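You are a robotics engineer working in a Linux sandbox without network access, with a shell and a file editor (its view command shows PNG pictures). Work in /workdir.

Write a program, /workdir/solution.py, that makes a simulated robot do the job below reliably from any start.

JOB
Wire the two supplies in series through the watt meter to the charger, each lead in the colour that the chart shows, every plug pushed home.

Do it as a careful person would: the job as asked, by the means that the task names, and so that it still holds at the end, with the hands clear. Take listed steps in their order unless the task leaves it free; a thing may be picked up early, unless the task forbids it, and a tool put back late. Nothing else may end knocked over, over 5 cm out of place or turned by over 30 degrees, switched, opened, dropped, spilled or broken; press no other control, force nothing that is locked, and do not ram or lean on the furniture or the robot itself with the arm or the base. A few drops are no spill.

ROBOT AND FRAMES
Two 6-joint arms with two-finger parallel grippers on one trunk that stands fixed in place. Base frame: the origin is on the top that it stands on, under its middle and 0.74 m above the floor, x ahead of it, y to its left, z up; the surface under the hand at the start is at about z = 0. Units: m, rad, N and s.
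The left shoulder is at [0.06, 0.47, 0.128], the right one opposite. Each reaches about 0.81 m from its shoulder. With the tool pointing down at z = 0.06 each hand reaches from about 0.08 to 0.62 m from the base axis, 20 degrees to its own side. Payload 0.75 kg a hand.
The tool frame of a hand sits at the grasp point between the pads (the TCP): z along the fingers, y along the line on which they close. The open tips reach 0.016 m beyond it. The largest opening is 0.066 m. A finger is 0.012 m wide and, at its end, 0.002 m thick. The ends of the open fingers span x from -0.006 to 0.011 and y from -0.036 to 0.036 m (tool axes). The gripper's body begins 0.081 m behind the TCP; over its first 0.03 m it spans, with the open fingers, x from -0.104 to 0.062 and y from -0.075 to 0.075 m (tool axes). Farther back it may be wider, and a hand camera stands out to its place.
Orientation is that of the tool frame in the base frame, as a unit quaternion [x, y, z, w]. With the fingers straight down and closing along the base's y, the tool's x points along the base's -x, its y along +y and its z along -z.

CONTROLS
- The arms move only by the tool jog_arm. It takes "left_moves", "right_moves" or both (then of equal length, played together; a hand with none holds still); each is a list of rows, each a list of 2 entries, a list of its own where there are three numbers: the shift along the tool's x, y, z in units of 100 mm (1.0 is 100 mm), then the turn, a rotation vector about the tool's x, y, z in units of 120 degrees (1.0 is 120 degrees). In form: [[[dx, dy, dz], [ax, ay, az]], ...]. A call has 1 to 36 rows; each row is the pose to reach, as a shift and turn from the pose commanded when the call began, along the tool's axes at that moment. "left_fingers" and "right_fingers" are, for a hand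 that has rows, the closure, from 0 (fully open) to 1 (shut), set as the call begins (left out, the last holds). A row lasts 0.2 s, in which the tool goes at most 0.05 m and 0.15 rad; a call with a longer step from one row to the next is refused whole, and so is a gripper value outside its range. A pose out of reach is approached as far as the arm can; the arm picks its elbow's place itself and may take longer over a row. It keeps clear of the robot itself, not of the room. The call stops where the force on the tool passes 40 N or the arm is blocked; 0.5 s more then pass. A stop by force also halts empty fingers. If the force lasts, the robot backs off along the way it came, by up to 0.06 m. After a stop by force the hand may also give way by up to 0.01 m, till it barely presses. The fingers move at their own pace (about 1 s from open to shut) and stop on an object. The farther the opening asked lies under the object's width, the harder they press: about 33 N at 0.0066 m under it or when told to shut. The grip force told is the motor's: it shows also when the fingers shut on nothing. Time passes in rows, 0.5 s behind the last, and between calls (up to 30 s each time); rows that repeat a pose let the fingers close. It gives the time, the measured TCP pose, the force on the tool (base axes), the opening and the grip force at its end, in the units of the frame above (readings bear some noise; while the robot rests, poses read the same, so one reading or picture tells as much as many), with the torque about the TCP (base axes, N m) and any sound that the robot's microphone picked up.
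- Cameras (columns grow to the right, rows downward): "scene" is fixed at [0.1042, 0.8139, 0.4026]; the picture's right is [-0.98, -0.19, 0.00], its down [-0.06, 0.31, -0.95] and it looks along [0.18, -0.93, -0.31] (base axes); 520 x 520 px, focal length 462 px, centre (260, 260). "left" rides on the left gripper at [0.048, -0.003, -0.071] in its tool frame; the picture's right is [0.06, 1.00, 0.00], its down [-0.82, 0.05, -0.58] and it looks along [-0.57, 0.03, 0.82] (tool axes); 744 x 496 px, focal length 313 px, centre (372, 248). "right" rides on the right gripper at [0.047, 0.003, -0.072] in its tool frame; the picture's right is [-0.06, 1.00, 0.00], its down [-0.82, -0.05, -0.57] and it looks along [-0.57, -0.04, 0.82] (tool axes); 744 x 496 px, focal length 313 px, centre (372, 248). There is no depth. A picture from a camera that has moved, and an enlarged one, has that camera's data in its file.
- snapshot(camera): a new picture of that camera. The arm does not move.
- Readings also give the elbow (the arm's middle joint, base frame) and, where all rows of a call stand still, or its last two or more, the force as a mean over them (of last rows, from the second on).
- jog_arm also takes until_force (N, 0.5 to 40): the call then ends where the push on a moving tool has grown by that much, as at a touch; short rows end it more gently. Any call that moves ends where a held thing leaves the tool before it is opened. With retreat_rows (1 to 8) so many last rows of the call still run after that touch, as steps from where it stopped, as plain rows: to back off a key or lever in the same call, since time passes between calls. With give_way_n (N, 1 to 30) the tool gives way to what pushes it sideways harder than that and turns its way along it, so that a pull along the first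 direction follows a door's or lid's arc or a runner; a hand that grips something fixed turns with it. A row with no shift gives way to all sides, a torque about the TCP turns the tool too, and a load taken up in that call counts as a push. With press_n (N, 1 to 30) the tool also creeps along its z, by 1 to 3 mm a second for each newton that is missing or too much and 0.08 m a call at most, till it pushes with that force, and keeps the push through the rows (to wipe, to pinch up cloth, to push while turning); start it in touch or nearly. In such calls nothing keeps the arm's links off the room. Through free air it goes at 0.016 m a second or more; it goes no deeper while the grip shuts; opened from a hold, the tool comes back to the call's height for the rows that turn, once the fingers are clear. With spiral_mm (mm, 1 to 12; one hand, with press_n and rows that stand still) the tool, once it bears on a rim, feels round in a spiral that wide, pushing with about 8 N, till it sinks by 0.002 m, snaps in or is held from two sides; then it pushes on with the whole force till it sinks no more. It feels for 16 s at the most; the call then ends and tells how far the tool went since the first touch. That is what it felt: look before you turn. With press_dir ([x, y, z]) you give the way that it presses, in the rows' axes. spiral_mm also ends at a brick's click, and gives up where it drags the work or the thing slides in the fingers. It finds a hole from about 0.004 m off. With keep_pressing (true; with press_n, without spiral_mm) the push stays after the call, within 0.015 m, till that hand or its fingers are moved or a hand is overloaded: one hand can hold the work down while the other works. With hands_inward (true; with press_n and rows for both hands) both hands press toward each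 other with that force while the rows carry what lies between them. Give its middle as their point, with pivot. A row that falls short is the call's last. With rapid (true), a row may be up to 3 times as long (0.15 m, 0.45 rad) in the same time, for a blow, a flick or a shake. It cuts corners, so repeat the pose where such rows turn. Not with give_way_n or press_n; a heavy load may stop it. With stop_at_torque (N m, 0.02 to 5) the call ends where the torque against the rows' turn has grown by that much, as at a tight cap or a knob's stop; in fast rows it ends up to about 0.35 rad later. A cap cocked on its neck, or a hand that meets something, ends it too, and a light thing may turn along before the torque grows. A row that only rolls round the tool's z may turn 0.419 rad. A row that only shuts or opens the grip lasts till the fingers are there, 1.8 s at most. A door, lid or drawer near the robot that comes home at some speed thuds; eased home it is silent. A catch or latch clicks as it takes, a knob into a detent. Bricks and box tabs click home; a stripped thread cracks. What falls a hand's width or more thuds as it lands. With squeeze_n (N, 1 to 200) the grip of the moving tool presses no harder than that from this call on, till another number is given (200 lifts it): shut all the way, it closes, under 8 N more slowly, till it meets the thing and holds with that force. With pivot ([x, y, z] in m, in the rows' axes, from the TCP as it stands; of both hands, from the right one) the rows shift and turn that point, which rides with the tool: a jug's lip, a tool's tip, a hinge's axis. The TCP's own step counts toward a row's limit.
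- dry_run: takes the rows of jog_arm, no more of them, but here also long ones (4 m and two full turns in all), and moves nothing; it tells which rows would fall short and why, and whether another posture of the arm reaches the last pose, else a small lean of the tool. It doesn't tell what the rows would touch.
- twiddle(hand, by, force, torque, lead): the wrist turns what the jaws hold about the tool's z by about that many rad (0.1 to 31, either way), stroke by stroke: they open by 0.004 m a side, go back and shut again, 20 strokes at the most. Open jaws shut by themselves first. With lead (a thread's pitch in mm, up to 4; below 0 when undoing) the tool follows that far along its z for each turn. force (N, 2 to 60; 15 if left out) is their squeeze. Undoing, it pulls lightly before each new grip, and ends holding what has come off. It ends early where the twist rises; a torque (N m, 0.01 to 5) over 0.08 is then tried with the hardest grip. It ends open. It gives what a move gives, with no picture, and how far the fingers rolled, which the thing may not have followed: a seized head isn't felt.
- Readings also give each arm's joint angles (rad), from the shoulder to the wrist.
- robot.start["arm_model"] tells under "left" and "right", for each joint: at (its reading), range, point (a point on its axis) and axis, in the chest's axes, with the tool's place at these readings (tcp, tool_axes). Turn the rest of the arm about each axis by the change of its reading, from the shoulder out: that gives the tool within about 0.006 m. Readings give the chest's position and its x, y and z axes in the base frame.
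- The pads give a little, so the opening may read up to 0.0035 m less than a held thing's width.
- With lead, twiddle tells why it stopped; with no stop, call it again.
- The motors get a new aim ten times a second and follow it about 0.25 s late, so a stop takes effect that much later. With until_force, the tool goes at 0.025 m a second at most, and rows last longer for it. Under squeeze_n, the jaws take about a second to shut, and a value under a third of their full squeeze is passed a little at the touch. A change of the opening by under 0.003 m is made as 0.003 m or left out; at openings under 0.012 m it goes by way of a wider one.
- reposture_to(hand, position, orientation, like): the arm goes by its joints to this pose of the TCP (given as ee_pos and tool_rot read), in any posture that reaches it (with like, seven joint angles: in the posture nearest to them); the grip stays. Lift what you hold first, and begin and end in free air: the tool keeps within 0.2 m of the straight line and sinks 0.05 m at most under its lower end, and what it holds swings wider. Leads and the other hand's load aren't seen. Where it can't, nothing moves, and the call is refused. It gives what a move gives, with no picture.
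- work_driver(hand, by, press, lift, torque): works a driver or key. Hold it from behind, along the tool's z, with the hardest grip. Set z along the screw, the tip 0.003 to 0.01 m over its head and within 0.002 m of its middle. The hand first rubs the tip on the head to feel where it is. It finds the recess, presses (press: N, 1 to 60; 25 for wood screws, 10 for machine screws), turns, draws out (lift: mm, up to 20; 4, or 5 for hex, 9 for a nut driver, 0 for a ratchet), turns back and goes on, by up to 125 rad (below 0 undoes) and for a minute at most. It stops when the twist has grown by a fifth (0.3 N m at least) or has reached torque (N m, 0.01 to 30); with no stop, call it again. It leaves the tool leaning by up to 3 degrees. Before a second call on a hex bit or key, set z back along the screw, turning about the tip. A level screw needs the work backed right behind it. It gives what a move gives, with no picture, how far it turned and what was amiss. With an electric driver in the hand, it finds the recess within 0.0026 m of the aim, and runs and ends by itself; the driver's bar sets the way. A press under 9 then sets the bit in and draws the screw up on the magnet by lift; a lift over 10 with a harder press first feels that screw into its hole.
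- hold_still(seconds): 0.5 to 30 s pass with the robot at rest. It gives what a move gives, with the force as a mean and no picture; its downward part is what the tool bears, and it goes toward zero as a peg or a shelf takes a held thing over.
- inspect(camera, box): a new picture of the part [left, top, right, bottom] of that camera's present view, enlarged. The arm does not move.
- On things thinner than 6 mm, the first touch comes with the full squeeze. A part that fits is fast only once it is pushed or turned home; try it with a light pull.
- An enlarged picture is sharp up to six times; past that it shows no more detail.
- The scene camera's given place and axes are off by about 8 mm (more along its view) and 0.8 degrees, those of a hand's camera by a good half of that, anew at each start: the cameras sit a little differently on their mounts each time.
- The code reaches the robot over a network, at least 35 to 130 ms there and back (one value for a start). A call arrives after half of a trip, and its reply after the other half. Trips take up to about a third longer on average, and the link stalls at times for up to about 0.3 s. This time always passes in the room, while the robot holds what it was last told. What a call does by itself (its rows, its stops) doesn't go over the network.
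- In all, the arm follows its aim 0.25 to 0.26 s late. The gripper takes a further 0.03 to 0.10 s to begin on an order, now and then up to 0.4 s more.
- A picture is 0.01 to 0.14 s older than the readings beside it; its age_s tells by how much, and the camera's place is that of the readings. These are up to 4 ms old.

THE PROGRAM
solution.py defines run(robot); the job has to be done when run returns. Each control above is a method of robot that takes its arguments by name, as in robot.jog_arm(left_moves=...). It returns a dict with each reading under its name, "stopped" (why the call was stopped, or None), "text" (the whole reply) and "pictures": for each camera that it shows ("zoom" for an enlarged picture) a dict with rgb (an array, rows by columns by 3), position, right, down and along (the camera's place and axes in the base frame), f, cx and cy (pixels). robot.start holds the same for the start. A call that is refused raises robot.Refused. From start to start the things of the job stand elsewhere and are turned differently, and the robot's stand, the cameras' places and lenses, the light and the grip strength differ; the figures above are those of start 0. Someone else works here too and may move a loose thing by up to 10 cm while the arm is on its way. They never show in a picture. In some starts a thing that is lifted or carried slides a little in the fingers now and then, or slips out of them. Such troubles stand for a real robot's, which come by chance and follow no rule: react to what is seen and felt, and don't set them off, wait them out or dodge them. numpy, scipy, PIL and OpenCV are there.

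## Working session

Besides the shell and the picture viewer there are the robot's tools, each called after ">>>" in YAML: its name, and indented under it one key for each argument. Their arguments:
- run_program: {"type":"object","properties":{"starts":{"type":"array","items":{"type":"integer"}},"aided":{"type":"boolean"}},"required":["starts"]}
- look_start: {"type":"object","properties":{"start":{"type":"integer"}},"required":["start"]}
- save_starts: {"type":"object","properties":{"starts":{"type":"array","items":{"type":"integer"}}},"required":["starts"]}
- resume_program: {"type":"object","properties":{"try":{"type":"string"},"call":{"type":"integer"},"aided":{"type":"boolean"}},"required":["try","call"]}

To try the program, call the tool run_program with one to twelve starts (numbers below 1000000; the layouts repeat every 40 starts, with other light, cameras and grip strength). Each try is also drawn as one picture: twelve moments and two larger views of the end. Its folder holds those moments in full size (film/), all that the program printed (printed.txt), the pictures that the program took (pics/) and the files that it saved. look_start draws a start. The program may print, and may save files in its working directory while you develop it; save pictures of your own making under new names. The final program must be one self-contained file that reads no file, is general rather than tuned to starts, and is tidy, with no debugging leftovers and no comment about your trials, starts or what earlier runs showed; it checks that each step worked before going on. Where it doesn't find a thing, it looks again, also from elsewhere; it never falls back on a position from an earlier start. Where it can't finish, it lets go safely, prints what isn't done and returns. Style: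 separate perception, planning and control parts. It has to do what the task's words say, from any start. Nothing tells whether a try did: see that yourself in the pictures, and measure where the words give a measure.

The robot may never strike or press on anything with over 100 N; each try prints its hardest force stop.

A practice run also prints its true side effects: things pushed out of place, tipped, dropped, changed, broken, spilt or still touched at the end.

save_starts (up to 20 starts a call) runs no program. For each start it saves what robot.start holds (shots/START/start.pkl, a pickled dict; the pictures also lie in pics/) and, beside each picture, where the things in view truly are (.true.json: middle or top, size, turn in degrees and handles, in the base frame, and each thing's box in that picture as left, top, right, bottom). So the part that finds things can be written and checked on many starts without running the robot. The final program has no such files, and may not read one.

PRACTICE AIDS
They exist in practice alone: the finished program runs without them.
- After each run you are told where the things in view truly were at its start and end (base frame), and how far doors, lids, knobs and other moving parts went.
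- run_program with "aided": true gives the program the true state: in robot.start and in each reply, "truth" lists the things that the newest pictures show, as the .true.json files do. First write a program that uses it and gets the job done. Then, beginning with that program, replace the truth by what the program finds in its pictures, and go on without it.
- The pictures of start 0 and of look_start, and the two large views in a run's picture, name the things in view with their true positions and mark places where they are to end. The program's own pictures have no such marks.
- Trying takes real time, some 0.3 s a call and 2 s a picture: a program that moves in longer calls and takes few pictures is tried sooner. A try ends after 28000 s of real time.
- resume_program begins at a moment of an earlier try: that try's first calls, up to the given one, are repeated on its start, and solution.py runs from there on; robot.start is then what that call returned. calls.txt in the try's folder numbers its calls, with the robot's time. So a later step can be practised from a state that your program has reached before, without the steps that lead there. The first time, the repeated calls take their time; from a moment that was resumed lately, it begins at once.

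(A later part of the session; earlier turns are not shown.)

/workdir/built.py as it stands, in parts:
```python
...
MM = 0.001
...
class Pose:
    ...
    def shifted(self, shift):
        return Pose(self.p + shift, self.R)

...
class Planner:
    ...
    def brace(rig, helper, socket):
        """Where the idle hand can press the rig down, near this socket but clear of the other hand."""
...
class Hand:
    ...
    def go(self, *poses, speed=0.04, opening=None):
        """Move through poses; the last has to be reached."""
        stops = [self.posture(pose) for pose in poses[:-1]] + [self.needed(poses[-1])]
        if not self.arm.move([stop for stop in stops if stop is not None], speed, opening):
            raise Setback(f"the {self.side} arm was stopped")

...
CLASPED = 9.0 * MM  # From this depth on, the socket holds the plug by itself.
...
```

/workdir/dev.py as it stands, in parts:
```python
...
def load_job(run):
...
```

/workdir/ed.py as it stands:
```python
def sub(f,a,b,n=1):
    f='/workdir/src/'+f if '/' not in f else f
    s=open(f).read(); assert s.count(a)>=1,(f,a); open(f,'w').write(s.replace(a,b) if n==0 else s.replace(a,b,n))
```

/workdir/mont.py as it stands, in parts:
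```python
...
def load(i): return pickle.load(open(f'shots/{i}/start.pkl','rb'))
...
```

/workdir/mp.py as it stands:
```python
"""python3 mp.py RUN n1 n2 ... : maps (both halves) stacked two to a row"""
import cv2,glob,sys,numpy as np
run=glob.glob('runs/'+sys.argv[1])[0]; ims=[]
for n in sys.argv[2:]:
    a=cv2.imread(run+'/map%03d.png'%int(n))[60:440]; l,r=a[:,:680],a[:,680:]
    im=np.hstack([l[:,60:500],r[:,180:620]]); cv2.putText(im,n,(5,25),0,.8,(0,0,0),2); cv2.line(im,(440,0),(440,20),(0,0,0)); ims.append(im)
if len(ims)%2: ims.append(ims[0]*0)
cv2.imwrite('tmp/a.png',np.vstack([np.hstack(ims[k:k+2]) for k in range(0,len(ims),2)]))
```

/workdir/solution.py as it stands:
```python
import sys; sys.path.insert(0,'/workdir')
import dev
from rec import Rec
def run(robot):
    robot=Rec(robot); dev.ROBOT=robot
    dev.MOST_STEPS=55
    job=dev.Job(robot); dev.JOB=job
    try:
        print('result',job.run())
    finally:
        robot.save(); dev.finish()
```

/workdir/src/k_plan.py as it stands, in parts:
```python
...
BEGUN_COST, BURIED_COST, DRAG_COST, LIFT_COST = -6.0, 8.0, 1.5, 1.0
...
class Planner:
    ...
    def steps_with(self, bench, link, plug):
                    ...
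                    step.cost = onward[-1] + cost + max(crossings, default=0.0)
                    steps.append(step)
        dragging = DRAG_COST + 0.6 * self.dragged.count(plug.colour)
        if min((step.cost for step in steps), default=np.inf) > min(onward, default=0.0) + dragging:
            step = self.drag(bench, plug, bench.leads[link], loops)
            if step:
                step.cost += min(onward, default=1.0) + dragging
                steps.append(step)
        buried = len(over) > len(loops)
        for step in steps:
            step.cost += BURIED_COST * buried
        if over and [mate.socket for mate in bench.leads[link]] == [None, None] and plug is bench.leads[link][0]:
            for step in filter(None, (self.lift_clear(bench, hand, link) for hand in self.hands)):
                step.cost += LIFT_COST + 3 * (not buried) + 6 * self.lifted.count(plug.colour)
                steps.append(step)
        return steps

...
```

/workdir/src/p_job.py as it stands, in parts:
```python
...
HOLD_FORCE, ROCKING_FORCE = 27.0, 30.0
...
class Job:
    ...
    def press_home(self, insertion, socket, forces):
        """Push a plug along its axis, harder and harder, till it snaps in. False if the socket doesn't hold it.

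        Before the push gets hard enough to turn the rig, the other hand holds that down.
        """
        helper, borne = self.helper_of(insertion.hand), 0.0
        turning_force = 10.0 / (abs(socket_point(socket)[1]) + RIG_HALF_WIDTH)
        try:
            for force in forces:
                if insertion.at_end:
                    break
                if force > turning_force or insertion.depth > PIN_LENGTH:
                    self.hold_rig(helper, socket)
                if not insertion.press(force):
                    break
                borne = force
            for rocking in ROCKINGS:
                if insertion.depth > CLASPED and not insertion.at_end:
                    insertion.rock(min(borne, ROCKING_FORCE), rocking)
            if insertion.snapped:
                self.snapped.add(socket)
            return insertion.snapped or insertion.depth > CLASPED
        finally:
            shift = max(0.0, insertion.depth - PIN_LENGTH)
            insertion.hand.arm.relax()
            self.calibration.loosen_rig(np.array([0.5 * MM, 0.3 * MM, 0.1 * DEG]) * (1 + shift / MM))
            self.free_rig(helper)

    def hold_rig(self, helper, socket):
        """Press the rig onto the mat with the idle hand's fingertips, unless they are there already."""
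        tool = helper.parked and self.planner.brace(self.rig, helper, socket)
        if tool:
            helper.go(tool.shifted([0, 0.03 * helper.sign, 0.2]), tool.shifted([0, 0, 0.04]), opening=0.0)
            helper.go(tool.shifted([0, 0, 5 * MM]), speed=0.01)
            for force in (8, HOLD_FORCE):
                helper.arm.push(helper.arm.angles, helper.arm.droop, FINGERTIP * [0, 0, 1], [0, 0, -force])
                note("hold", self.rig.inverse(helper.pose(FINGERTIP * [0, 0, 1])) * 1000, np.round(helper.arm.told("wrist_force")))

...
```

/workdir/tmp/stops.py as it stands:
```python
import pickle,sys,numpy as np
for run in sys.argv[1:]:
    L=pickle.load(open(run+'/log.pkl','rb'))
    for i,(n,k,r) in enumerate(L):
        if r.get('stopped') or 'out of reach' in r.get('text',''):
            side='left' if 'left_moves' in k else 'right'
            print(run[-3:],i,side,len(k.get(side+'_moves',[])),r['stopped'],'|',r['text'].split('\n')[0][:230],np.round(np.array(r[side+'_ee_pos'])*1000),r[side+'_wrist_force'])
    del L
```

```bash
cd /workdir && python3 - 036_start314:42,82,143,256,308,350,404 < tmp/plan.py; python3 mp.py 036_start314 42 82 143 256 308 404
```

```text
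314 42 left black [276. 210.] meter in - cost 0.03 5s {'ly 1 +': [' out -']}
314 82 left red [278. -33.] supply 2 + cost 2.33 5s {'ly 1 -': [' out -'], 'ly 1 +': [' out -', 'ly 1 -'], ' out -': ['ly 1 +', 'ly 1 -']}
314 143 right red [ 303. -190.] meter out + cost 0.21 6s {'ly 1 -': [' out -', 'ly 1 +', 'ly 2 +'], 'ly 1 +': [' out -', 'ly 1 -', 'ly 2 +'], 'ly 2 +': [' out -', 'ly 1 +', 'ly 1 -'], ' out -': ['ly 1 -', 'ly 2 +']}
314 256 left black [299. 268.] supply 1 - cost 2.00 5s {'ly 1 -': [' out -', 'ly 1 +', 'ly 2 +'], 'ly 1 +': [' out -', 'ly 1 -', 'ly 2 +'], 'ly 2 +': [' out -', 'ly 1 +', 'ly 1 -'], ' out -': ['ly 1 +', 'ly 1 -', 'ly 2 +']}
314 308 left black [300. 270.] supply 1 - cost 2.04 7s {'ly 1 -': [' out -', 'ly 2 +'], 'ly 1 +': [' out -', 'ly 1 -'], ' out -': ['ly 1 +', 'ly 1 -', 'ly 2 +']}
314 350 left yellow [234. 144.] LIFT [ 76. 174.] yaw 60 -> [162. 212.] 0.23 cost 1.96 7s {'ly 1 +': [' out -'], ' out -': ['ly 1 +', 'ly 2 +']}
314 404 left black [254. 157.] drag [  60. -104.] cost -3.56 6s {' out -': ['ly 2 +']}
```

View /workdir/tmp/a.png

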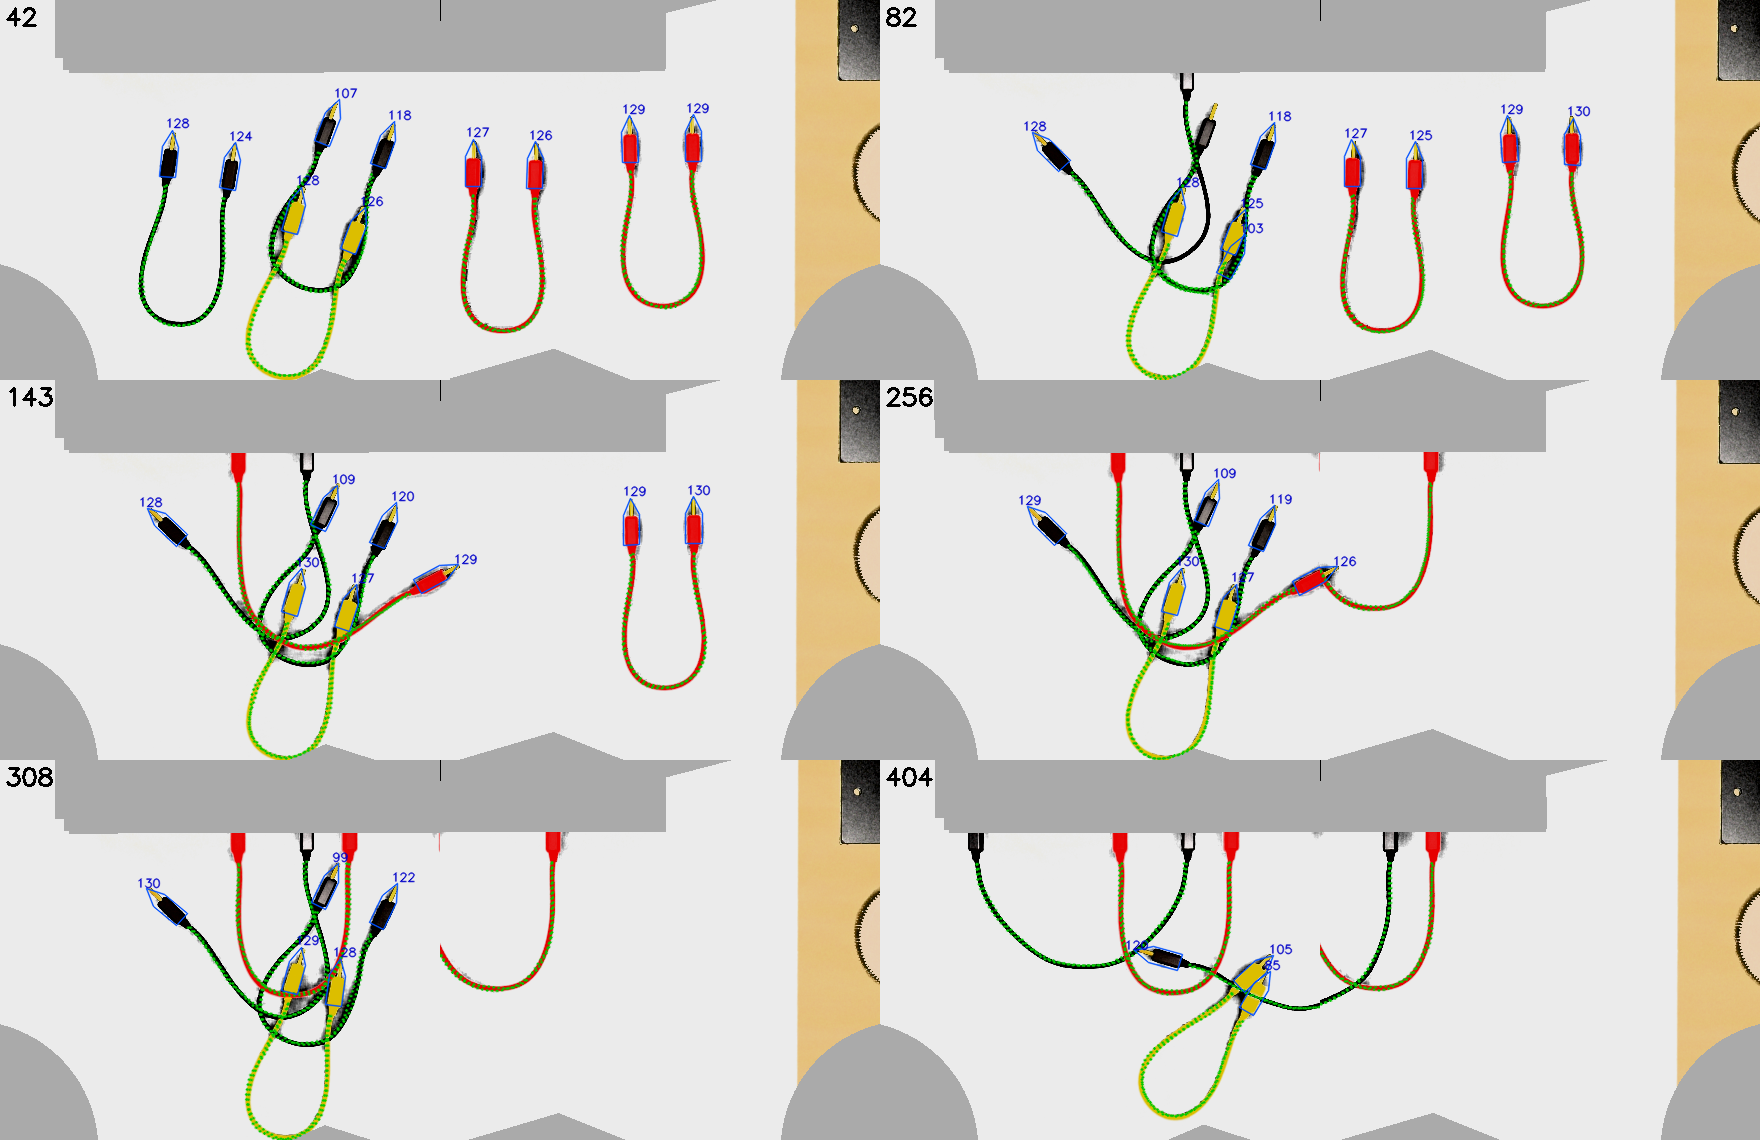

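```bash
cd /workdir && cp -r src old/src_run036 && python3 - <<'E'
from ed import sub
sub('k_plan.py','''        buried = len(over) > len(loops)
        for step in steps:
            step.cost += BURIED_COST * buried
        if over and [mate.socket for mate in bench.leads[link]] == [None, None] and plug is bench.leads[link][0]:
''','''        if not over or any(mate.socket for mate in bench.leads[link]):
            return steps
        buried = len(over) > len(loops)
        for step in steps:
            step.cost += BURIED_COST * buried
        if len(bench.leads[link]) == 2 and plug is bench.leads[link][0]:
''')
E
sed -n '/def steps_with/,/def link_cost/p' src/k_plan.py | tail -20; grep -n "STEP\|SETBACK\|failed\|NOSNAP\|RETRY\|AGAIN" runs/036_start285/notes.txt | cut -c1-170; python3 tmp/stops.py runs/036_start285
```

```text
                    steps.append(step)
        dragging = DRAG_COST + 0.6 * self.dragged.count(plug.colour)
        if min((step.cost for step in steps), default=np.inf) > min(onward, default=0.0) + dragging:
            step = self.drag(bench, plug, bench.leads[link], loops)
            if step:
                step.cost += min(onward, default=1.0) + dragging
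                steps.append(step)
        if not over or any(mate.socket for mate in bench.leads[link]):
            return steps
        buried = len(over) > len(loops)
        for step in steps:
            step.cost += BURIED_COST * buried
        if len(bench.leads[link]) == 2 and plug is bench.leads[link][0]:
            for step in filter(None, (self.lift_clear(bench, hand, link) for hand in self.hands)):
                step.cost += LIFT_COST + 3 * (not buried) + 6 * self.lifted.count(plug.colour)
                steps.append(step)
        return steps

    @staticmethod
    def link_cost(bench, link):
26:42 STEP left yellow [284.0 236.0] -60 supply 1 + cost 2.00 [22, 15, 0, 0, 28]
34:54 failed the lead slipped out of the hand
35:54 SETBACK the lead slipped out of the hand 
51:67 STEP right black [271.5 72.5] 10 charger - cost 2.02 [22, 15, 0, 0, 28]
103:124 STEP left black [263.5 123.5] 62 meter out - cost -6.00 [22, 15, 0, 0, 28]
145:166 STEP left black [278.0 375.5] 40 lift[183. 303.][146. 188.]0.28 cost 2.73 [0, 0, 0, 0, 20]
160:201 STEP left black [251.5 210.5] -24 meter in - cost 1.05 [25, 15, 0, 0, 28]
208:246 STEP left black [214.0 259.5] 105 drag[225. 221.][ -0. -45.] cost -4.24 [0, 0, 0, 0, 20]
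229:262 STEP left black [225.0 240.5] 108 supply 1 - cost -5.18 [25, 15, 0, 0, 21]
264:315 STEP left red [284.0 0.5] -12 drag[178.  33.][-60. 104.] cost 2.17 [0, 0, 0, 0, 20]
275:334 STEP left red [218.5 91.0] -20 supply 2 + cost 0.09 [22, 15, 0, 0, 28]
314:385 STEP left red [196.5 55.0] -77 meter in + cost -5.70 [25, 15, 0, 0, 21]
349:430 STEP right red [427.5 -225.5] -6 meter out + cost 0.63 [22, 15, 12, 0, 28]
386:483 STEP right red [278.0 -122.5] -53 charger + cost -5.97 [22, 15, 0, 0, 28]
422:531 STEP left yellow [238.5 253.0] 133 drag[267. 212.][-45.   0.] cost 4.15 [0, 0, 0, 0, 20]
428:547 STEP left yellow [238.5 280.0] 133 supply 1 + cost 1.74 [22, 15, -12, 0, 21]
462:597 NOSNAP supply 1 +
466:604 AGAIN supply 1 + 0.003355
478:627 AGAIN supply 1 + 0.00276
487:656 STEP left yellow [212.0 326.0] 165 supply 2 - cost 1.34 [22, 15, 0, 0, 28]
516:701 STEP left yellow [272.0 344.0] 45 supply 1 + cost -4.96 [22, 15, 0, 0, 28]
285 54 left 7 stopped in row 6 (left hand): the held thing left the tool; the commanded pose is now the measured one | time_s: 101.6 [270. 293.  78.] [0.0, 0.8, 0.9]
285 106 right 5 stopped in row 3 (right hand): the arm was blocked; the commanded pose is now the measured one | time_s: 209.6 [341. -46.  51.] [-0.1, -1.6, -0.5]
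285 592 left 12 stopped in row 6 (left hand): the force on the tool passed its limit at 40 N (the readings are from after the stop); the commanded pose is now the measured one | time_s: 1232.0 [347. 334.  56.] [2.1, -0.5, 0.4]
```

```bash
cd /workdir && cat src/n_insertion.py; awk '$1>=531 && $1<=705' runs/036_start285/notes.txt | cut -c1-190 | grep -v "^[0-9]* weigh\|close fits\|in hand" | head -150
```

```text
# ======================================================================================
# Control: one plug into one socket
# ======================================================================================

ENTERED = 5.5 * MM  # From this depth on, a pin is past its socket's funnel.
CLASPED = 9.0 * MM  # From this depth on, the socket holds the plug by itself.
# Wrenches that rock a plug in its socket, in the rig's axes.
ROCKINGS = ([0, 0, 6, 0, 0, 0], [0, 4, 0, 0, 0, 0], [0, 0, 0, 0, 0, 0.4], [0, 0, 0, 0, 0.4, 0])


class Insertion:
    """A held plug on the axis of a socket. `mouth` is the tool's pose with the pin's tip in the mouth."""

    def __init__(self, hand, axes, tip, mouth):
        self.hand, self.axes, self.tip, self.mouth = hand, axes, tip, mouth
        self.snaps_before = hand.robot.snaps
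        self.travel = self.angles_for([4 * MM, 0, 0]) - self.angles_for([-4 * MM, 0, 0])
        self.lags = [hand.arm.droop + hand.arm.band * np.sign(self.travel)]

    @property
    def place(self):
        """The pin's tip from the socket's mouth, in the rig's axes."""
        return (self.hand.pose(self.tip) - self.mouth(self.tip)) @ self.axes

    @property
    def depth(self):
        return self.place[0]

    @property
    def snapped(self):
        return self.hand.robot.snaps > self.snaps_before

    @property
    def at_end(self):
        """Whether the plug has snapped in, or the hand has gone too far to push on."""
        return self.snapped or self.depth > PIN_LENGTH + 6 * MM

    @property
    def lag(self):
        return np.mean(self.lags[-3:], 0)

    def angles_for(self, place):
        return self.hand.needed(self.mouth.shifted(self.axes @ place))

    def come_to(self, place):
        self.lags.append(self.hand.arm.run_up(self.angles_for(place), self.travel, self.lag))
        note("come", (self.place - place) * 1000)

    def push(self, force, place, speed=0.006):
        went_on = self.hand.arm.push(self.angles_for(place), self.lag, self.tip, force * self.axes[:, 0], speed=speed)
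        note("push", force, self.place * 1000, np.round(self.hand.arm.told("wrist_force")), self.hand.robot.snaps, went_on)
        return went_on

    def press(self, force):
        """Push along the axis. A push near the robot's force limit has to be brisk to come about."""
        return self.push(force, [self.depth + 1 * MM, 0, 0], 0.006 if force < 38 else 0.024)

    def rock(self, force, rocking):
        """Push along the axis and rock the plug to and fro once, which frees a pin that sticks."""
        swing = np.sin(np.r_[0, 0, np.linspace(0, 2 * np.pi, 7)])
        wrenches = (np.outer(swing, rocking) + [force, 0, 0, 0, 0, 0]) @ np.kron(np.eye(2), self.axes.T)
        went_on = self.hand.arm.push(self.angles_for([self.depth + 1 * MM, 0, 0]), self.lag, self.tip, *wrenches)
        note("push", "%g-rock" % force, self.place * 1000, np.round(self.hand.arm.told("wrist_force")), self.hand.robot.snaps, went_on)

    def sound(self, sight_line):
        """Touch the panel above the hole. A picture tells the socket's direction; this tells how far it is."""
        self.come_to([-4 * MM, 0, 6 * MM])
        self.push(5, [0, 0, 6 * MM])
        if abs(self.depth) > 3.5 * MM:
            return False
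        self.mouth = self.mouth.shifted(sight_line * self.depth / (sight_line @ self.axes[:, 0]))
        return True

    def wiggle(self, force, sideways):
        """Bear on the funnel and push sideways all round, so that the pin slips to its middle."""
        turn = np.arctan2(-self.place[2], -self.place[1]) + np.r_[0, np.linspace(0, 2 * np.pi, 11)]
        forces = [[force, sideways * np.cos(angle), sideways * np.sin(angle)] for angle in turn] + [[force, 0, 0]]
        lag = (self.lag + self.hand.arm.droop) / 2
        self.hand.arm.push(self.angles_for([self.depth + 1 * MM, 0, 0]), lag, self.tip, *forces @ self.axes.T)
        note("push", "w%d" % sideways, self.place * 1000)

    def enter(self):
        """Slide the pin into the hole with little force. False if it is caught at the mouth."""
        for _ in range(3):
            self.come_to([-1.5 * MM, 0, 0])
            if np.linalg.norm(self.place[1:]) < 0.9 * MM:
                break
        self.push(4, [2 * MM, 0, 0])
        for force, sideways in ((8, 2), (9, 4), (10, 6), (11, 7)):
            if self.depth < ENTERED:
                self.wiggle(force, sideways)
        return self.depth > ENTERED

    def back_out(self):
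        """Draw the pin straight out, to a little before the panel."""
        arm = self.hand.arm
        arm.relax()
        for force in (0, 6, 12, 18, 24, 30):
            if self.depth > -3 * MM:
                arm.push(self.angles_for([-8 * MM, 0, 0]), arm.droop, self.tip, -force * self.axes[:, 0])
        arm.relax()
531 bench True y0.93 y1.01
531 STEP left yellow [238.5 253.0] 133 drag[267. 212.][-45.   0.] cost 4.15 [0, 0, 0, 0, 20]
534 miss [-1.4 -1.0 2.3]
535 cable opening 0.0027
547 bench True y1.27 y1.28
547 STEP left yellow [238.5 280.0] 133 supply 1 + cost 1.74 [22, 15, -12, 0, 21]
550 plug at [0.5 -2.9 1.0] [1.5 1.2 3.6]
551 miss [-0.4 -2.8 -1.5]
552 plug at [1.2 -2.9 0.3] [0.9 0.5 3.7]
553 miss [-0.89 0.27 1.20]
554 opening 0.012
568 held [-17.5 -0.2 18.0] -14.94
570 held [-17.4 -0.2 17.9] -14.68
570 tip [-10.2 -0.5 -2.2] axis [-0.06 0.15]
571 come [0.51 1.19 -0.74]
572 push 5 [1.5 -0.4 6.4] [-8.0 1.0 0.0] 8 True
573 come [0.9 -1.8 0.0]
574 come [-0.45 -0.66 0.14]
575 push 4 [3.1 -0.7 0.6] [-6.0 2.0 -2.0] 8 True
576 push w2 [6.0 -0.2 0.5]
577 push 10 [7.8 -0.6 0.5] [-12.0 2.0 -3.0] 8 True
578 push 12.5 [10.8 -0.7 0.7] [-10.0 2.0 -1.0] 8 True
579 push 15 [11.6 -0.2 0.5] [-20.0 4.0 2.0] 8 True
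580 push 17.5 [11.8 -0.2 0.5] [-23.0 4.0 2.0] 8 True
583 hold [13.8 2.1 85.4] [-6.0 -12.0 6.0]
584 hold [14.3 3.1 84.8] [4.0 8.0 26.0]
585 push 20 [12.4 -0.5 0.4] [-29.0 7.0 3.0] 8 True
586 push 22.5 [12.6 -0.5 0.4] [-30.0 6.0 2.0] 8 True
587 push 25 [12.9 -0.5 0.3] [-35.0 8.0 4.0] 8 True
588 push 27.5 [13.1 -0.5 0.3] [-33.0 6.0 1.0] 8 True
589 push 30 [13.7 -0.8 0.6] [-35.0 5.0 1.0] 8 True
590 push 32.5 [14.4 -0.6 0.5] [-37.0 7.0 0.0] 8 True
591 push 35 [19.7 -0.2 2.1] [-36.0 7.0 -2.0] 8 True
592 push 30-rock [21.9 -0.2 2.0] [2.0 -0.0 0.0] 8 False
593 push 30-rock [33.7 1.9 3.0] [-19.0 4.0 -6.0] 8 True
597 NOSNAP supply 1 +
602 panel [-16.7 -6.7 -0.1 0.1 -0.3 2.0] [0.60 0.30 0.70 0.60 0.60]
602 gap supply 1 + yellow ((0.88), (3.4))
602 state supply 1 + True 0.003355
604 AGAIN supply 1 + 0.003355
607 opening 0.0118
608 push 10 [13.6 -0.3 -0.2] [-21.0 5.0 3.0] 8 True
609 push 17 [13.8 -0.4 -0.3] [-26.0 6.0 2.0] 8 True
612 hold [13.6 2.2 85.2] [-2.0 -4.0 4.0]
613 hold [13.6 2.3 84.9] [9.0 15.0 25.0]
614 push 22 [14.9 0.2 -0.3] [-31.0 5.0 1.0] 8 True
615 push 26 [15.1 0.2 -0.7] [-33.0 6.0 2.0] 8 True
616 push 42 [28.7 1.1 3.5] [-30.0 4.0 -11.0] 8 True
625 panel [-9.6 -3.5 0.2 0.1 0.0 1.1] [0.70 0.30 0.90 0.60 0.70]
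625 gap supply 1 + yellow ((0.85), (2.8))
625 state supply 1 + True 0.00276
627 AGAIN supply 1 + 0.00276
630 opening 0.0118
633 hold [11.2 -29.6 85.4] [-6.0 -8.0 3.0]
634 hold [11.4 -29.5 85.2] [-3.0 -5.0 20.0]
648 panel [-0.10 -0.00 0.30 0.00 -0.00 0.00] [0.70 1.00 1.00 0.60 0.50]
648 gap supply 1 + yellow ((0.1), (-2.9))
648 state supply 1 + False None
656 bench True y1.20 y1.24
656 STEP left yellow [212.0 326.0] 165 supply 2 - cost 1.34 [22, 15, 0, 0, 28]
659 plug at [-3.0 0.0 3.8] [1.7 9.8 0.7]
660 miss [1.42 -1.36 0.62]
661 plug at [-2.5 0.2 3.5] [1.9 9.7 0.7]
662 miss [0.26 0.54 -0.19]
663 opening 0.0118
676 held [-17.7 0.1 21.2] -23.56
678 held [-17.9 0.1 21.4] -23.37
678 tip [-7.3 -0.7 -0.9] axis [-0.12 0.08]
679 come [-0.20 0.23 0.73]
680 push 5 [1.7 -0.2 7.5] [-8.0 4.0 1.0] 8 True
681 come [0.19 0.27 -0.40]
682 push 4 [3.4 -0.1 0.5] [-6.0 4.0 -2.0] 8 True
683 push w2 [6.8 0.1 0.8]
684 push 10 [10.7 -0.1 0.7] [-9.0 3.0 -1.0] 8 True
685 push 12.5 [12.9 -0.0 0.5] [-18.0 6.0 1.0] 8 True
686 push 15 [15.6 -0.2 0.6] [-16.0 6.0 -0.0] 8 True
687 push 17.5 [17.0 -0.4 0.3] [-23.0 7.0 1.0] 9 True
688 CHECK supply 2 -
693 panel [-0.30 0.10 -0.20 0.10 -0.20 0.00] [0.70 1.00 0.60 0.70 0.60 0.70]
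693 gap supply 2 - yellow ((0.98), (0.3))
693 state supply 2 - True None
701 bench True y1.26
701 STEP left yellow [272.0 344.0] 45 supply 1 + cost -4.96 [22, 15, 0, 0, 28]
703 plug at [-3.4 1.1 2.0] [3.7 2.3 3.7]
704 miss [-0.84 1.17 -1.03]
705 plug at [-3.2 1.0 1.1] [3.6 1.4 3.8]
```

```bash
cd /workdir && awk '$1>=705 && $1<=760' runs/036_start285/notes.txt | cut -c1-190 | grep -v "^[0-9]* weigh\|close fits\|in hand" | head -32; ls runs/036_start285/pics | awk -F_ '$1>=566 && $1<=604' | grep png
```

```text
705 plug at [-3.2 1.0 1.1] [3.6 1.4 3.8]
706 miss [0.85 -1.09 0.24]
707 opening 0.0118
716 held [-17.0 0.3 18.8] -17.39
718 held [-17.1 0.2 18.7] -16.08
718 tip [-7.8 -1.3 -1.0] axis [-0.16 1.46]
719 come [-0.64 0.01 0.03]
720 push 5 [1.5 -0.7 7.9] [-10.0 1.0 2.0] 9 True
721 come [0.09 0.05 -0.20]
722 push 4 [2.4 -0.0 0.5] [-6.0 2.0 -0.0] 9 True
723 push w2 [5.1 -0.1 0.5]
724 push w4 [6.5 0.1 0.3]
725 push 10 [8.1 -0.0 0.2] [-12.0 3.0 -1.0] 9 True
726 push 12.5 [10.6 -0.1 0.3] [-14.0 2.0 -1.0] 9 True
727 push 15 [11.7 -0.1 0.3] [-21.0 5.0 -0.0] 9 True
728 push 17.5 [12.4 -0.0 0.0] [-25.0 7.0 -0.0] 9 True
731 hold [16.3 -29.7 85.1] [-2.0 -4.0 6.0]
732 hold [16.3 -29.6 85.0] [3.0 7.0 23.0]
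733 push 20 [12.9 0.0 -0.1] [-25.0 4.0 1.0] 9 True
734 push 22.5 [13.1 -0.3 -0.0] [-28.0 4.0 2.0] 9 True
735 push 25 [14.1 -0.2 0.1] [-27.0 5.0 -0.0] 9 True
736 push 27.5 [17.1 -0.0 0.1] [-29.0 5.0 -5.0] 10 True
740 CHECK supply 1 +
745 panel [-0.90 -0.10 -0.50 0.00 -0.30 -0.00] [0.70 0.60 0.50 0.60 0.50]
745 gap supply 1 + yellow ((0.98), (0.4))
745 state supply 1 + True None
749 panel [-0.60 0.20 -0.40 -0.10 -0.30 -0.10] [0.70 0.60 0.50 0.60]
749 gap supply 1 - black ((0.52), (0.3))
749 gap supply 1 + yellow ((0.98), (-0.0))
749 state supply 1 - True None
749 state supply 1 + True None
751 panel [-0.70 -0.30 -0.60 0.10 -0.30 0.00] [0.60 0.50 0.50 0.70 0.60 0.70]
576_zoom.png
580_zoom.png
581_zoom.png
583_zoom.png
584_zoom.png
586_zoom.png
597_zoom.png
598_zoom.png
600_zoom.png
601_zoom.png
604_zoom.png
```

```bash
cd /workdir && cat > tmp/vw.py <<'E'
from dev import *
run=glob.glob('runs/'+sys.argv[1])[0]; lo,hi=map(int,sys.argv[2].split('-')); W=int(sys.argv[3]) if len(sys.argv)>3 else 560
job,vs,L=load_job(run); ims=[]
for v in vs:
    if lo<=v.n<=hi:
        im=np.ascontiguousarray(np.asarray(v.rgb)[::-1,::-1,::-1]); 
        if im.dtype!=np.uint8: im=np.clip(im*(255 if im.max()<=2 else 1),0,255).astype('u1')
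        H=int(W*0.72); s=min(W/im.shape[1],H/im.shape[0]); im=cv2.resize(im,None,fx=s,fy=s,interpolation=cv2.INTER_AREA)
        c=np.zeros((H,W,3),'u1'); c[:im.shape[0],:im.shape[1]]=im[:H,:W]; cv2.putText(c,str(v.n),(4,20),0,.7,(0,255,255),2); ims.append(c)
cols=min(3,len(ims))
while len(ims)%cols: ims.append(ims[0]*0)
cv2.imwrite('tmp/a.png',np.vstack([np.hstack(ims[i:i+cols]) for i in range(0,len(ims),cols)]))
E
python3 - 036_start285 566-603 < tmp/vw.py; sed -n 1,30p src/b_view.py
```

```text
# ======================================================================================
# Perception: pictures
# ======================================================================================

class View:
    """One picture with its lens, and its camera's pose as the arm reads it.

    A hand adds its joint angles, its opening, the camera's mount and the camera's true pose.
    """

    def __init__(self, picture):
        self.rgb = np.ascontiguousarray(picture["rgb"][..., :3], np.float32)
        self.f = float(picture["f"])
        self.centre = np.array([picture["cx"], picture["cy"]], float) - 0.5
        axes = np.column_stack([picture["right"], picture["down"], picture["along"]])
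        self.read = Pose(picture["position"], Rotation.from_matrix(axes).as_matrix())

    def project(self, points):
        """Pixels of points given in the camera's frame; those behind it fall far outside."""
        depth = points[..., 2:]
        return np.where(depth > 0.01, points[..., :2] / np.maximum(depth, 0.01) * self.f + self.centre, -1e4)

    def rays(self, pixels):
        flat = (pixels - self.centre) / self.f
        return np.concatenate([flat, np.ones_like(flat[..., :1])], -1)

    def shows(self, pixels, margin=1):
        size = np.array(self.rgb.shape[1::-1])
        return np.all((pixels >= margin) & (pixels <= size - 1 - margin), -1)
```

View /workdir/tmp/a.png

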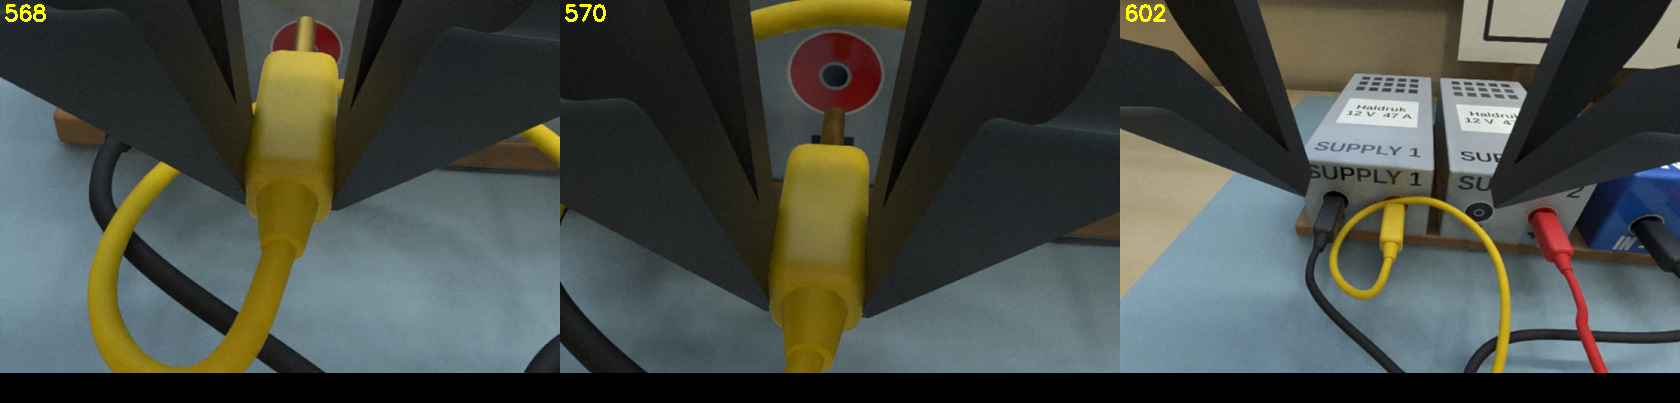

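```bash
cd /workdir && for r in runs/03[0-6]_*; do if [ -f $r/notes.txt ]; then grep -A14 "AGAIN" $r/notes.txt | grep "AGAIN\|push\|state" | awk -v r=${r##*/} '/AGAIN/{printf "\n%s %s %s %s gap %.1f:",r,$1,$3,$4 $5,$NF*1000} /push/{printf " %s(%s,%s)",$3,$4,$(NF-1)} /state/{printf " -> %s",$NF}'; fi; done; echo; cat runs/03[3-6]_*/notes.txt | grep -B6 " CHECK" | grep " push " | awk '{s=$(NF-1); print $1,$3,s}' > /dev/null; python3 - <<'E'
import glob,re,collections
c=collections.Counter()
for f in sorted(glob.glob('runs/03[0-6]_*/notes.txt')):
    last=None
    for l in open(f):
        w=l.split()
        if len(w)>2 and w[1]=='push': last=w[2]
        if len(w)>1 and w[1]=='CHECK': c[last]+=1
        if len(w)>1 and w[1]=='NOSNAP': c['NOSNAP']+=1
print(sorted(c.items(),key=lambda x:-x[1]))
E
```

```text
036_start285 604 supply 1+ gap 3.4: 10([13.6,8) 17([13.8,8) 22([14.9,8) 26([15.1,8) 42([28.7,8) -> 0.00276
036_start285 627 supply 1+ gap 2.8: -> None
[('22.5', 75), ('20', 71), ('17.5', 62), ('15', 59), ('25', 53), ('27.5', 29), ('30', 10), ('12.5', 8), ('32.5', 6), ('30-rock', 3), ('NOSNAP', 2), ('27.5-rock', 2), ('35', 2)]
```

```bash
cd /workdir && cat src/m_arm.py
```

```text
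# ======================================================================================
# Control: one arm and its hand
# ======================================================================================

JOINT_STIFFNESS = np.array([105.0, 265.0, 225.0, 92.0, 92.0, 10.0])
JOINT_FRICTION = np.array([5.5, 9.5, 7.5, 3.5, 3.5, 5.0]) * 1e-3
SNAG_TORQUES = np.array([2.4, 3.8, 5.0, 1.0, 4.3, 0.8])  # More than the joints' friction can account for.
HOLDING = 0.5 * MM  # Fingers that shut farther than this hold nothing.


class Setback(Exception):
    """A step didn't work; the job goes on with a new look at the bench."""


class Link:
    """The robot's controls. Keeps the newest readings and commands, and counts the snaps heard."""

    def __init__(self, robot):
        self.robot, self.start, self.reading, self.snaps = robot, robot.start, robot.start, 0
        self.commands = {side: self.pose(side) for side in SIDES}

    def pose(self, side):
        return Pose(self.reading[f"{side}_ee_pos"], Rotation.from_quat(self.reading[f"{side}_tool_rot"]).as_matrix())

    def call(self, control, **arguments):
        try:
            reply = getattr(self.robot, control)(**arguments)
        except self.robot.Refused as refusal:
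            raise Setback(f"{control} was refused: {refusal}") from refusal
        self.snaps += any(sound in str(reply.get("heard")) for sound in ("snap", "click"))
        if "left_ee_pos" in reply:
            self.reading = reply
        if reply.get("stopped"):
            self.commands = {side: self.pose(side) for side in SIDES}
        return reply


class Arm:
    """Moves one arm. Poses and angles are those that its motors read.

    Each joint trails its command by a droop plus a friction band. Both are learnt as the arm
    moves and are commanded on top.
    """

    def __init__(self, robot, side, chain):
        self.robot, self.side, self.chain = robot, side, chain
        self.lag = np.column_stack([np.zeros(6), JOINT_FRICTION])
        self.lag_covariance = np.array([np.diag([4e-3, 0.3 * band]) ** 2 for band in JOINT_FRICTION])

    def told(self, name):
        return self.robot.reading[f"{self.side}_{name}"]

    @property
    def pose(self):
        return self.robot.pose(self.side)

    @property
    def command(self):
        return self.robot.commands[self.side]

    @property
    def angles(self):
        return self.angles_at(self.pose)

    @property
    def droop(self):
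        return self.lag[:, 0]

    @property
    def band(self):
        return self.lag[:, 1]

    def held_back(self, way):
        """Whether something pulls at the tool as it goes this way. Friction shows more in a stretched arm."""
        wrench = np.r_[self.told("wrist_force"), self.told("ft_torque")]
        torques = wrench @ self.chain.jacobian(self.angles, self.pose.p)
        most_force = np.interp(self.angles[2], [0.9, 1.7], [20.0, 10.0])
        return bool(np.any(np.abs(torques) > SNAG_TORQUES) or -wrench[:3] @ unit(way) > most_force)

    def angles_at(self, pose):
        counted = np.array(self.told("joint angles"))[JOINTS]
        exact = self.chain.inverse(pose, counted)
        return counted if exact is None else exact

    def jog(self, poses, opening=None, **options):
        """Play commanded poses as rows. False if the robot stopped short of the last."""
        for first in range(0, len(poses), 36):
            batch = poses[first:first + 36]
            steps = [self.command.inverse @ pose for pose in batch]
            options[f"{self.side}_moves"] = [
                [(step.p / 0.1).tolist(), (rotation_vector(step.R) / (120 * DEG)).tolist()] for step in steps]
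            if opening is not None:
                options[f"{self.side}_fingers"] = float(np.clip(1 - opening / FULL_OPENING, 0, 1))
            reply = self.robot.call("jog_arm", **options)
            if reply["stopped"]:
                return False
            if "out of reach" in reply["text"]:
                note("SHORT", self.pose.p * 1000)
                self.robot.commands[self.side] = self.pose
                return False
            self.robot.commands[self.side] = batch[-1]
        return True

    def grip(self, opening):
        self.jog([self.command] * 3, opening)

    def line(self, start, end, speed):
        """Joint angles, one set a row, that take the tool along a straight line."""
        first, last = self.chain.forward(start), self.chain.forward(end)
        turn = max(np.linalg.norm(last.twist_from(first)[3:]), abs((end - start)[5] - (end - start)[0]))
        count = int(max(1, np.ceil(np.linalg.norm(last.p - first.p) / speed), np.ceil(turn / 0.125)))
        rows = []
        for share in np.arange(1, count + 1) / count:
            blend = start + (end - start) * share
            place = first.p + (last.p - first.p) * share
            straight = self.chain.inverse(Pose(place, self.chain.forward(blend).R), blend)
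            rows.append(straight if self.chain.allows(straight, 0.03) else blend)
        return rows

    def follow(self, rows, opening=None, **options):
        """Command rows of joint angles, splitting any step that is too long for one row."""
        poses = [self.command]
        for pose in map(self.chain.forward, rows):
            start, twist = poses[-1], pose.twist_from(poses[-1])
            count = int(max(np.linalg.norm(twist[:3]) / 0.048, np.linalg.norm(twist[3:]) / 0.144)) + 1
            poses += [start.moved(twist * k / count) for k in range(1, count + 1)]
        return self.jog(poses[1:], opening, **options)

    def move(self, stops, speed, opening=None):
        """Go through a list of joint angles along straight lines. False if it fell short."""
        rows = [self.angles]
        for stop in stops:
            rows += self.line(rows[-1], stop, speed)
        ways, pushed = np.zeros(6), []
        for before, after in zip(rows, rows[1:]):
            ways = np.where(np.abs(after - before) > min(1.5e-3, 0.03 / len(rows)), np.sign(after - before), ways)
            pushed.append(after + self.droop + self.band * ways)
        if not self.follow(pushed + [pushed[-1]] * 2 + [rows[-1] + self.droop], opening):
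            return False
        self.learn_lag(pushed[-1] - self.angles, ways, rows[-1] - rows[0])
        return True

    def run_up(self, goal, travel, lag):
        """Back off and come to joint angles with every joint sliding the way of `travel`.

        Returns the lag that the joints end with, which the next run should be given.
        """
        ways = np.where(travel < 0, -1.0, 1.0)
        start = goal + lag - ways * np.maximum(np.abs(travel), 4e-3)
        rows = [start - 2 * self.band * ways] * 3 + list(np.linspace(start, goal + lag, 5)) + [goal + lag] * 2
        if not self.follow(rows):
            raise Setback(f"the {self.side} arm was stopped")
        return self.angles_at(self.command) - self.angles

    def push(self, goal, lag, point, *forces, speed=0.006):
        """Bear on something at a point of the tool, with one force or wrench after the other, in base axes."""
        levers = self.chain.jacobian(goal, self.chain.forward(goal)(point))[:len(forces[0])]
        aims = goal + lag + np.array(forces) @ levers / JOINT_STIFFNESS
        count = 2 + int(np.linalg.norm(self.chain.forward(aims[0]).p - self.command.p) / speed)
        ramp = np.linspace(self.angles_at(self.command), aims[0], count + 1)[1:-1]
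        return self.follow([*ramp, *aims, aims[-1], aims[-1]])

    def relax(self):
        """Stay in place without bearing on anything."""
        self.push(self.angles, self.droop, np.zeros(3), np.zeros(3))

    def learn_lag(self, lags, ways, travel):
        """One Kalman step for each joint's droop and friction band."""
        for joint, (lag, covariance) in enumerate(zip(self.lag, self.lag_covariance)):
            covariance += np.diag([0.006, 0.001]) ** 2 * min(np.abs(travel).max(), 0.5) + np.eye(2) * 2e-4 ** 2
            if ways[joint]:
                row = np.array([1.0, ways[joint]])
                gain = covariance @ row / (row @ covariance @ row + 1.5e-3 ** 2)
                lag += gain * np.clip(lags[joint] - row @ lag, -0.012, 0.012)
                covariance -= np.outer(gain, row @ covariance)
            lag[1] = np.clip(lag[1], 0.0, 2.5 * JOINT_FRICTION[joint])


class Hand:
    """An arm with its fingers and camera. Poses are true ones, as far as the calibration knows."""

    def __init__(self, robot, side, calibration):
        self.robot, self.side, self.calibration = robot, side, calibration
        self.sign = 1 if side == "left" else -1
        self.arm = Arm(robot, side, calibration.chains[side])
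        self.lens = View(robot.start["pictures"][side])
        self.mount = self.told_mount = self.arm.pose.inverse @ self.lens.read
        self.home = self.arm.angles

    @property
    def pose(self):
        return self.calibration.tool(self.side, self.arm.angles)

    @property
    def opening(self):
        return self.arm.told("opening")

    @property
    def parked(self):
        return self.arm.pose.p[2] > 0.3

    def posture(self, pose):
        """Joint angles that put the tool at a pose. None if it is out of reach."""
        if room_from_robot(pose.p) < 0:
            return None
        seed = self.home.copy()
        seed[5] += self.sign * (pose @ Pose(R=hand_axes(0, 0))).yaw
        angles = self.calibration.angles(self.side, pose, seed)
        if angles is not None:
            angles[5] = wrap(angles[5])
        return angles if self.arm.chain.allows(angles) else None

    def near(self, point):
        """Whether a point is close enough to the shoulder to be worth trying."""
        return np.linalg.norm(point[:2] - self.arm.chain.points[0, :2]) < 0.7

    def reaches(self, *poses):
        return all(self.posture(pose) is not None for pose in poses)

    def needed(self, pose):
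        angles = self.posture(pose)
        if angles is None:
            raise Setback(f"a pose is out of the {self.side} arm's reach")
        return angles

    def go(self, *poses, speed=0.04, opening=None):
        """Move through poses; the last has to be reached."""
        stops = [self.posture(pose) for pose in poses[:-1]] + [self.needed(poses[-1])]
        if not self.arm.move([stop for stop in stops if stop is not None], speed, opening):
            raise Setback(f"the {self.side} arm was stopped")

    def carry(self, pose):
        """Take what the hand holds to a pose, bit by bit. If it snags, go back to the start."""
        start, first, last = self.pose, self.arm.angles, self.needed(pose)
        stops = self.arm.line(first, last, 0.006)
        for stop in stops[:-2][3::4] + [last]:
            moved = self.arm.move([stop], 0.013)
            if self.opening < HOLDING or (not moved and "left the tool" in self.robot.reading["text"]):
                raise Setback("the lead slipped out of the hand")
            if not moved or self.arm.held_back(pose.p - start.p):
                note("snag", np.round(self.arm.told("wrist_force")), self.pose.p * 1000)
                self.go(start, speed=0.015)
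                raise Setback("the lead snagged")

    def behind_camera(self, place, axes):
        """The tool's pose, with these axes, that has the camera at this place."""
        return Pose(place - axes @ self.told_mount.p, axes)

    def look(self, points=None):
        """A picture, enlarged to the part that holds these points if any are given."""
        if points is None:
            picture = self.robot.call("snapshot", camera=self.side)["pictures"][self.side]
        else:
            size = np.array(self.lens.rgb.shape[1::-1])
            pixels = np.clip(self.lens.project((self.pose @ self.mount).inverse(points)), 0, size)
            half = np.maximum(np.ptp(pixels, axis=0) / 2, 50)
            middle = np.clip((pixels.min(0) + pixels.max(0)) / 2, half, size - half)
            box = np.round(np.r_[middle - half, middle + half]).astype(int).tolist()
            picture = self.robot.call("inspect", camera=self.side, box=box)["pictures"]["zoom"]
        view = View(picture)
        view.side, view.opening = self.side, self.opening
        view.angles = self.arm.angles_at(view.read @ self.told_mount.inverse)
        return self.placed(view)

    def placed(self, view):
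        """The view with its camera's true pose by the present calibration."""
        view.mount = self.mount
        view.camera = self.calibration.tool(self.side, view.angles) @ self.mount
        return view
```

```bash
cd /workdir && cat tmp/stops.py; python3 - <<'E'
import pickle,numpy as np
L=pickle.load(open('runs/036_start285/log.pkl','rb'))
print(type(L),len(L), type(L[590]), [type(x) for x in L[590]] if isinstance(L[590],(list,tuple)) else L[590].keys())
for n in range(588,597):
    e=L[n]; r=e[-1] if isinstance(e,(list,tuple)) else e
    try: print(n,np.round(r['left_wrist_force']),np.round(r['right_wrist_force']),np.round(np.array(r['right_ee_pos'])*1000,1),r['stopped'])
    except Exception as x: print(n,x)
E
```

```text
import pickle,sys,numpy as np
for run in sys.argv[1:]:
    L=pickle.load(open(run+'/log.pkl','rb'))
    for i,(n,k,r) in enumerate(L):
        if r.get('stopped') or 'out of reach' in r.get('text',''):
            side='left' if 'left_moves' in k else 'right'
            print(run[-3:],i,side,len(k.get(side+'_moves',[])),r['stopped'],'|',r['text'].split('\n')[0][:230],np.round(np.array(r[side+'_ee_pos'])*1000),r[side+'_wrist_force'])
    del L
<class 'list'> 762 <class 'tuple'> [<class 'str'>, <class 'dict'>, <class 'dict'>]
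588 [-33.   6.   1.] [ 2.  5. 24.] [381.  101.7  96.8] None
589 [-35.   5.   1.] [ 2.  6. 26.] [381.  101.7  96.8] None
590 [-37.   7.   0.] [ 2.  5. 25.] [381.  101.7  96.8] None
591 [-36.   7.  -2.] [ 3.  5. 25.] [382.2 101.2  97.1] None
592 [ 2. -0.  0.] [4. 6. 1.] [382.7 101.3  97.4] stopped in row 6 (left hand): the force on the tool passed its limit at 40 N (the readings are from after the stop); the commanded pose is now the measured one
593 [-19.   4.  -6.] [1. 2. 1.] [382.9 101.1  97.1] None
594 [-2. -1. -0.] [ 1.  2. -0.] [382.8 101.1  97. ] None
595 [-1. -0.  1.] [-2. -6. -1.] [383.9 100.7  98.2] None
596 [-1. -1.  1.] [-2. -6. -2.] [384.9 101.2 139.9] None
```

```bash
cd /workdir && python3 - <<'E'
from ed import sub
sub('p_job.py','''                if insertion.depth > CLASPED and not insertion.at_end:
                    insertion.rock''','''                if insertion.depth > CLASPED and not insertion.at_end:
                    self.hold_rig(helper, socket)
                    insertion.rock''')
sub('p_job.py','''        """Press the rig onto the mat with the idle hand's fingertips, unless they are there already."""
        tool = helper.parked and self.planner.brace(self.rig, helper, socket)
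        if tool:
            helper.go(tool.shifted([0, 0.03 * helper.sign, 0.2]), tool.shifted([0, 0, 0.04]), opening=0.0)
            helper.go(tool.shifted([0, 0, 5 * MM]), speed=0.01)
            for force in (8, HOLD_FORCE):
''','''        """Press the rig onto the mat with the idle hand's fingertips, and do so anew after a stop of the robot."""
        tool = helper.parked and self.planner.brace(self.rig, helper, socket)
        if tool:
            helper.go(tool.shifted([0, 0.03 * helper.sign, 0.2]), tool.shifted([0, 0, 0.04]), opening=0.0)
            helper.go(tool.shifted([0, 0, 5 * MM]), speed=0.01)
        if tool or (self.robot.reading["stopped"] and not helper.parked):
            for force in (8, HOLD_FORCE):
''')
E
python3 build.py go && head -c 2500 solution.py && grep -n "note(\|trial\|start [0-9]\|earlier run" solution.py | head
```

```text
unused []
2411 lines; 0 over 120
solution.py written
"""Wire two supplies in series through a watt meter to a charger with five banana leads.

The file has four parts: the known shapes of the things, perception, planning and control.
Lengths are in metres and angles in radians. The rig's frame has its origin on the bench under
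the middle of the front panel, x into the panel, y to the left and z up. A plug's frame has its
origin where the pin leaves the body, x along the pin and z up.
"""
import contextlib
import functools
import itertools
from dataclasses import dataclass, field

import cv2
import numpy as np
from scipy import ndimage
from scipy.spatial.distance import cdist
from scipy.spatial.transform import Rotation

# ======================================================================================
# Known shapes
# ======================================================================================

MM = 0.001
DEG = np.pi / 180

# Socket name: (place along the panel, brightness of the panel between disc and white rim).
SOCKETS = {
    "supply 1 -": (0.2625, 0.7), "supply 1 +": (0.2225, 0.7),
    "supply 2 -": (0.1675, 0.7), "supply 2 +": (0.1275, 0.7),
    "meter in -": (0.0638, 0.2), "meter in +": (0.0238, 0.2),
    "meter out -": (-0.0280, 0.2), "meter out +": (-0.0680, 0.2),
    "charger -": (-0.1520, 0.03), "charger +": (-0.1920, 0.03),
}
# The series circuit: the two sockets of each link, the left one first.
LINKS = (("supply 1 -", "meter in -"), ("supply 1 +", "supply 2 -"), ("supply 2 +", "meter in +"),
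         ("meter out -", "charger -"), ("meter out +", "charger +"))
SOCKET_HEIGHT = 0.042
RIM_RADIUS, RIM_WIDTH = 9.2 * MM, 0.9 * MM
RIG_HALF_WIDTH, BOX_HALF_WIDTH, RIG_DEPTH, RIG_HEIGHT = 0.2975, 0.2855, 0.175, 0.086
# Bare places on the front edge of the boxes' tops: (place along the panel, height).
RIG_TOPS = [(0.147, 0.077)] + [(y, 0.081) for y in (0.06, 0.03, 0.0, -0.03, -0.06)] + [(-0.16, 0.084), (-0.22, 0.084)]

BODY_LENGTH, BODY_HALF, BODY_ROUND = 30 * MM, 6.45 * MM, 3.0 * MM
PIN_LENGTH, PIN_RADIUS, PIN_ROUND = 16.9 * MM, 1.92 * MM, 0.8 * MM
BOOT_LENGTH, BOOT_RADII = 8.2 * MM, (4.5 * MM, 2.9 * MM)
CABLE_RADIUS, CABLE_LENGTH = 2.1 * MM, 0.29
TRACED_LENGTH = 0.295

SIDES = ("left", "right")
JOINTS = [0, 1, 3, 4, 5, 6]  # The six joints that turn, among the seven that are read.
FULL_OPENING = 0.066
FINGERTIP = np.array([0.0095, 0.0, 0.016])  # The shut fingers' corner nearest the camera, in the tool's frame.


def socket_point(name):
    """Middle of a socket's mouth in the rig's frame
```

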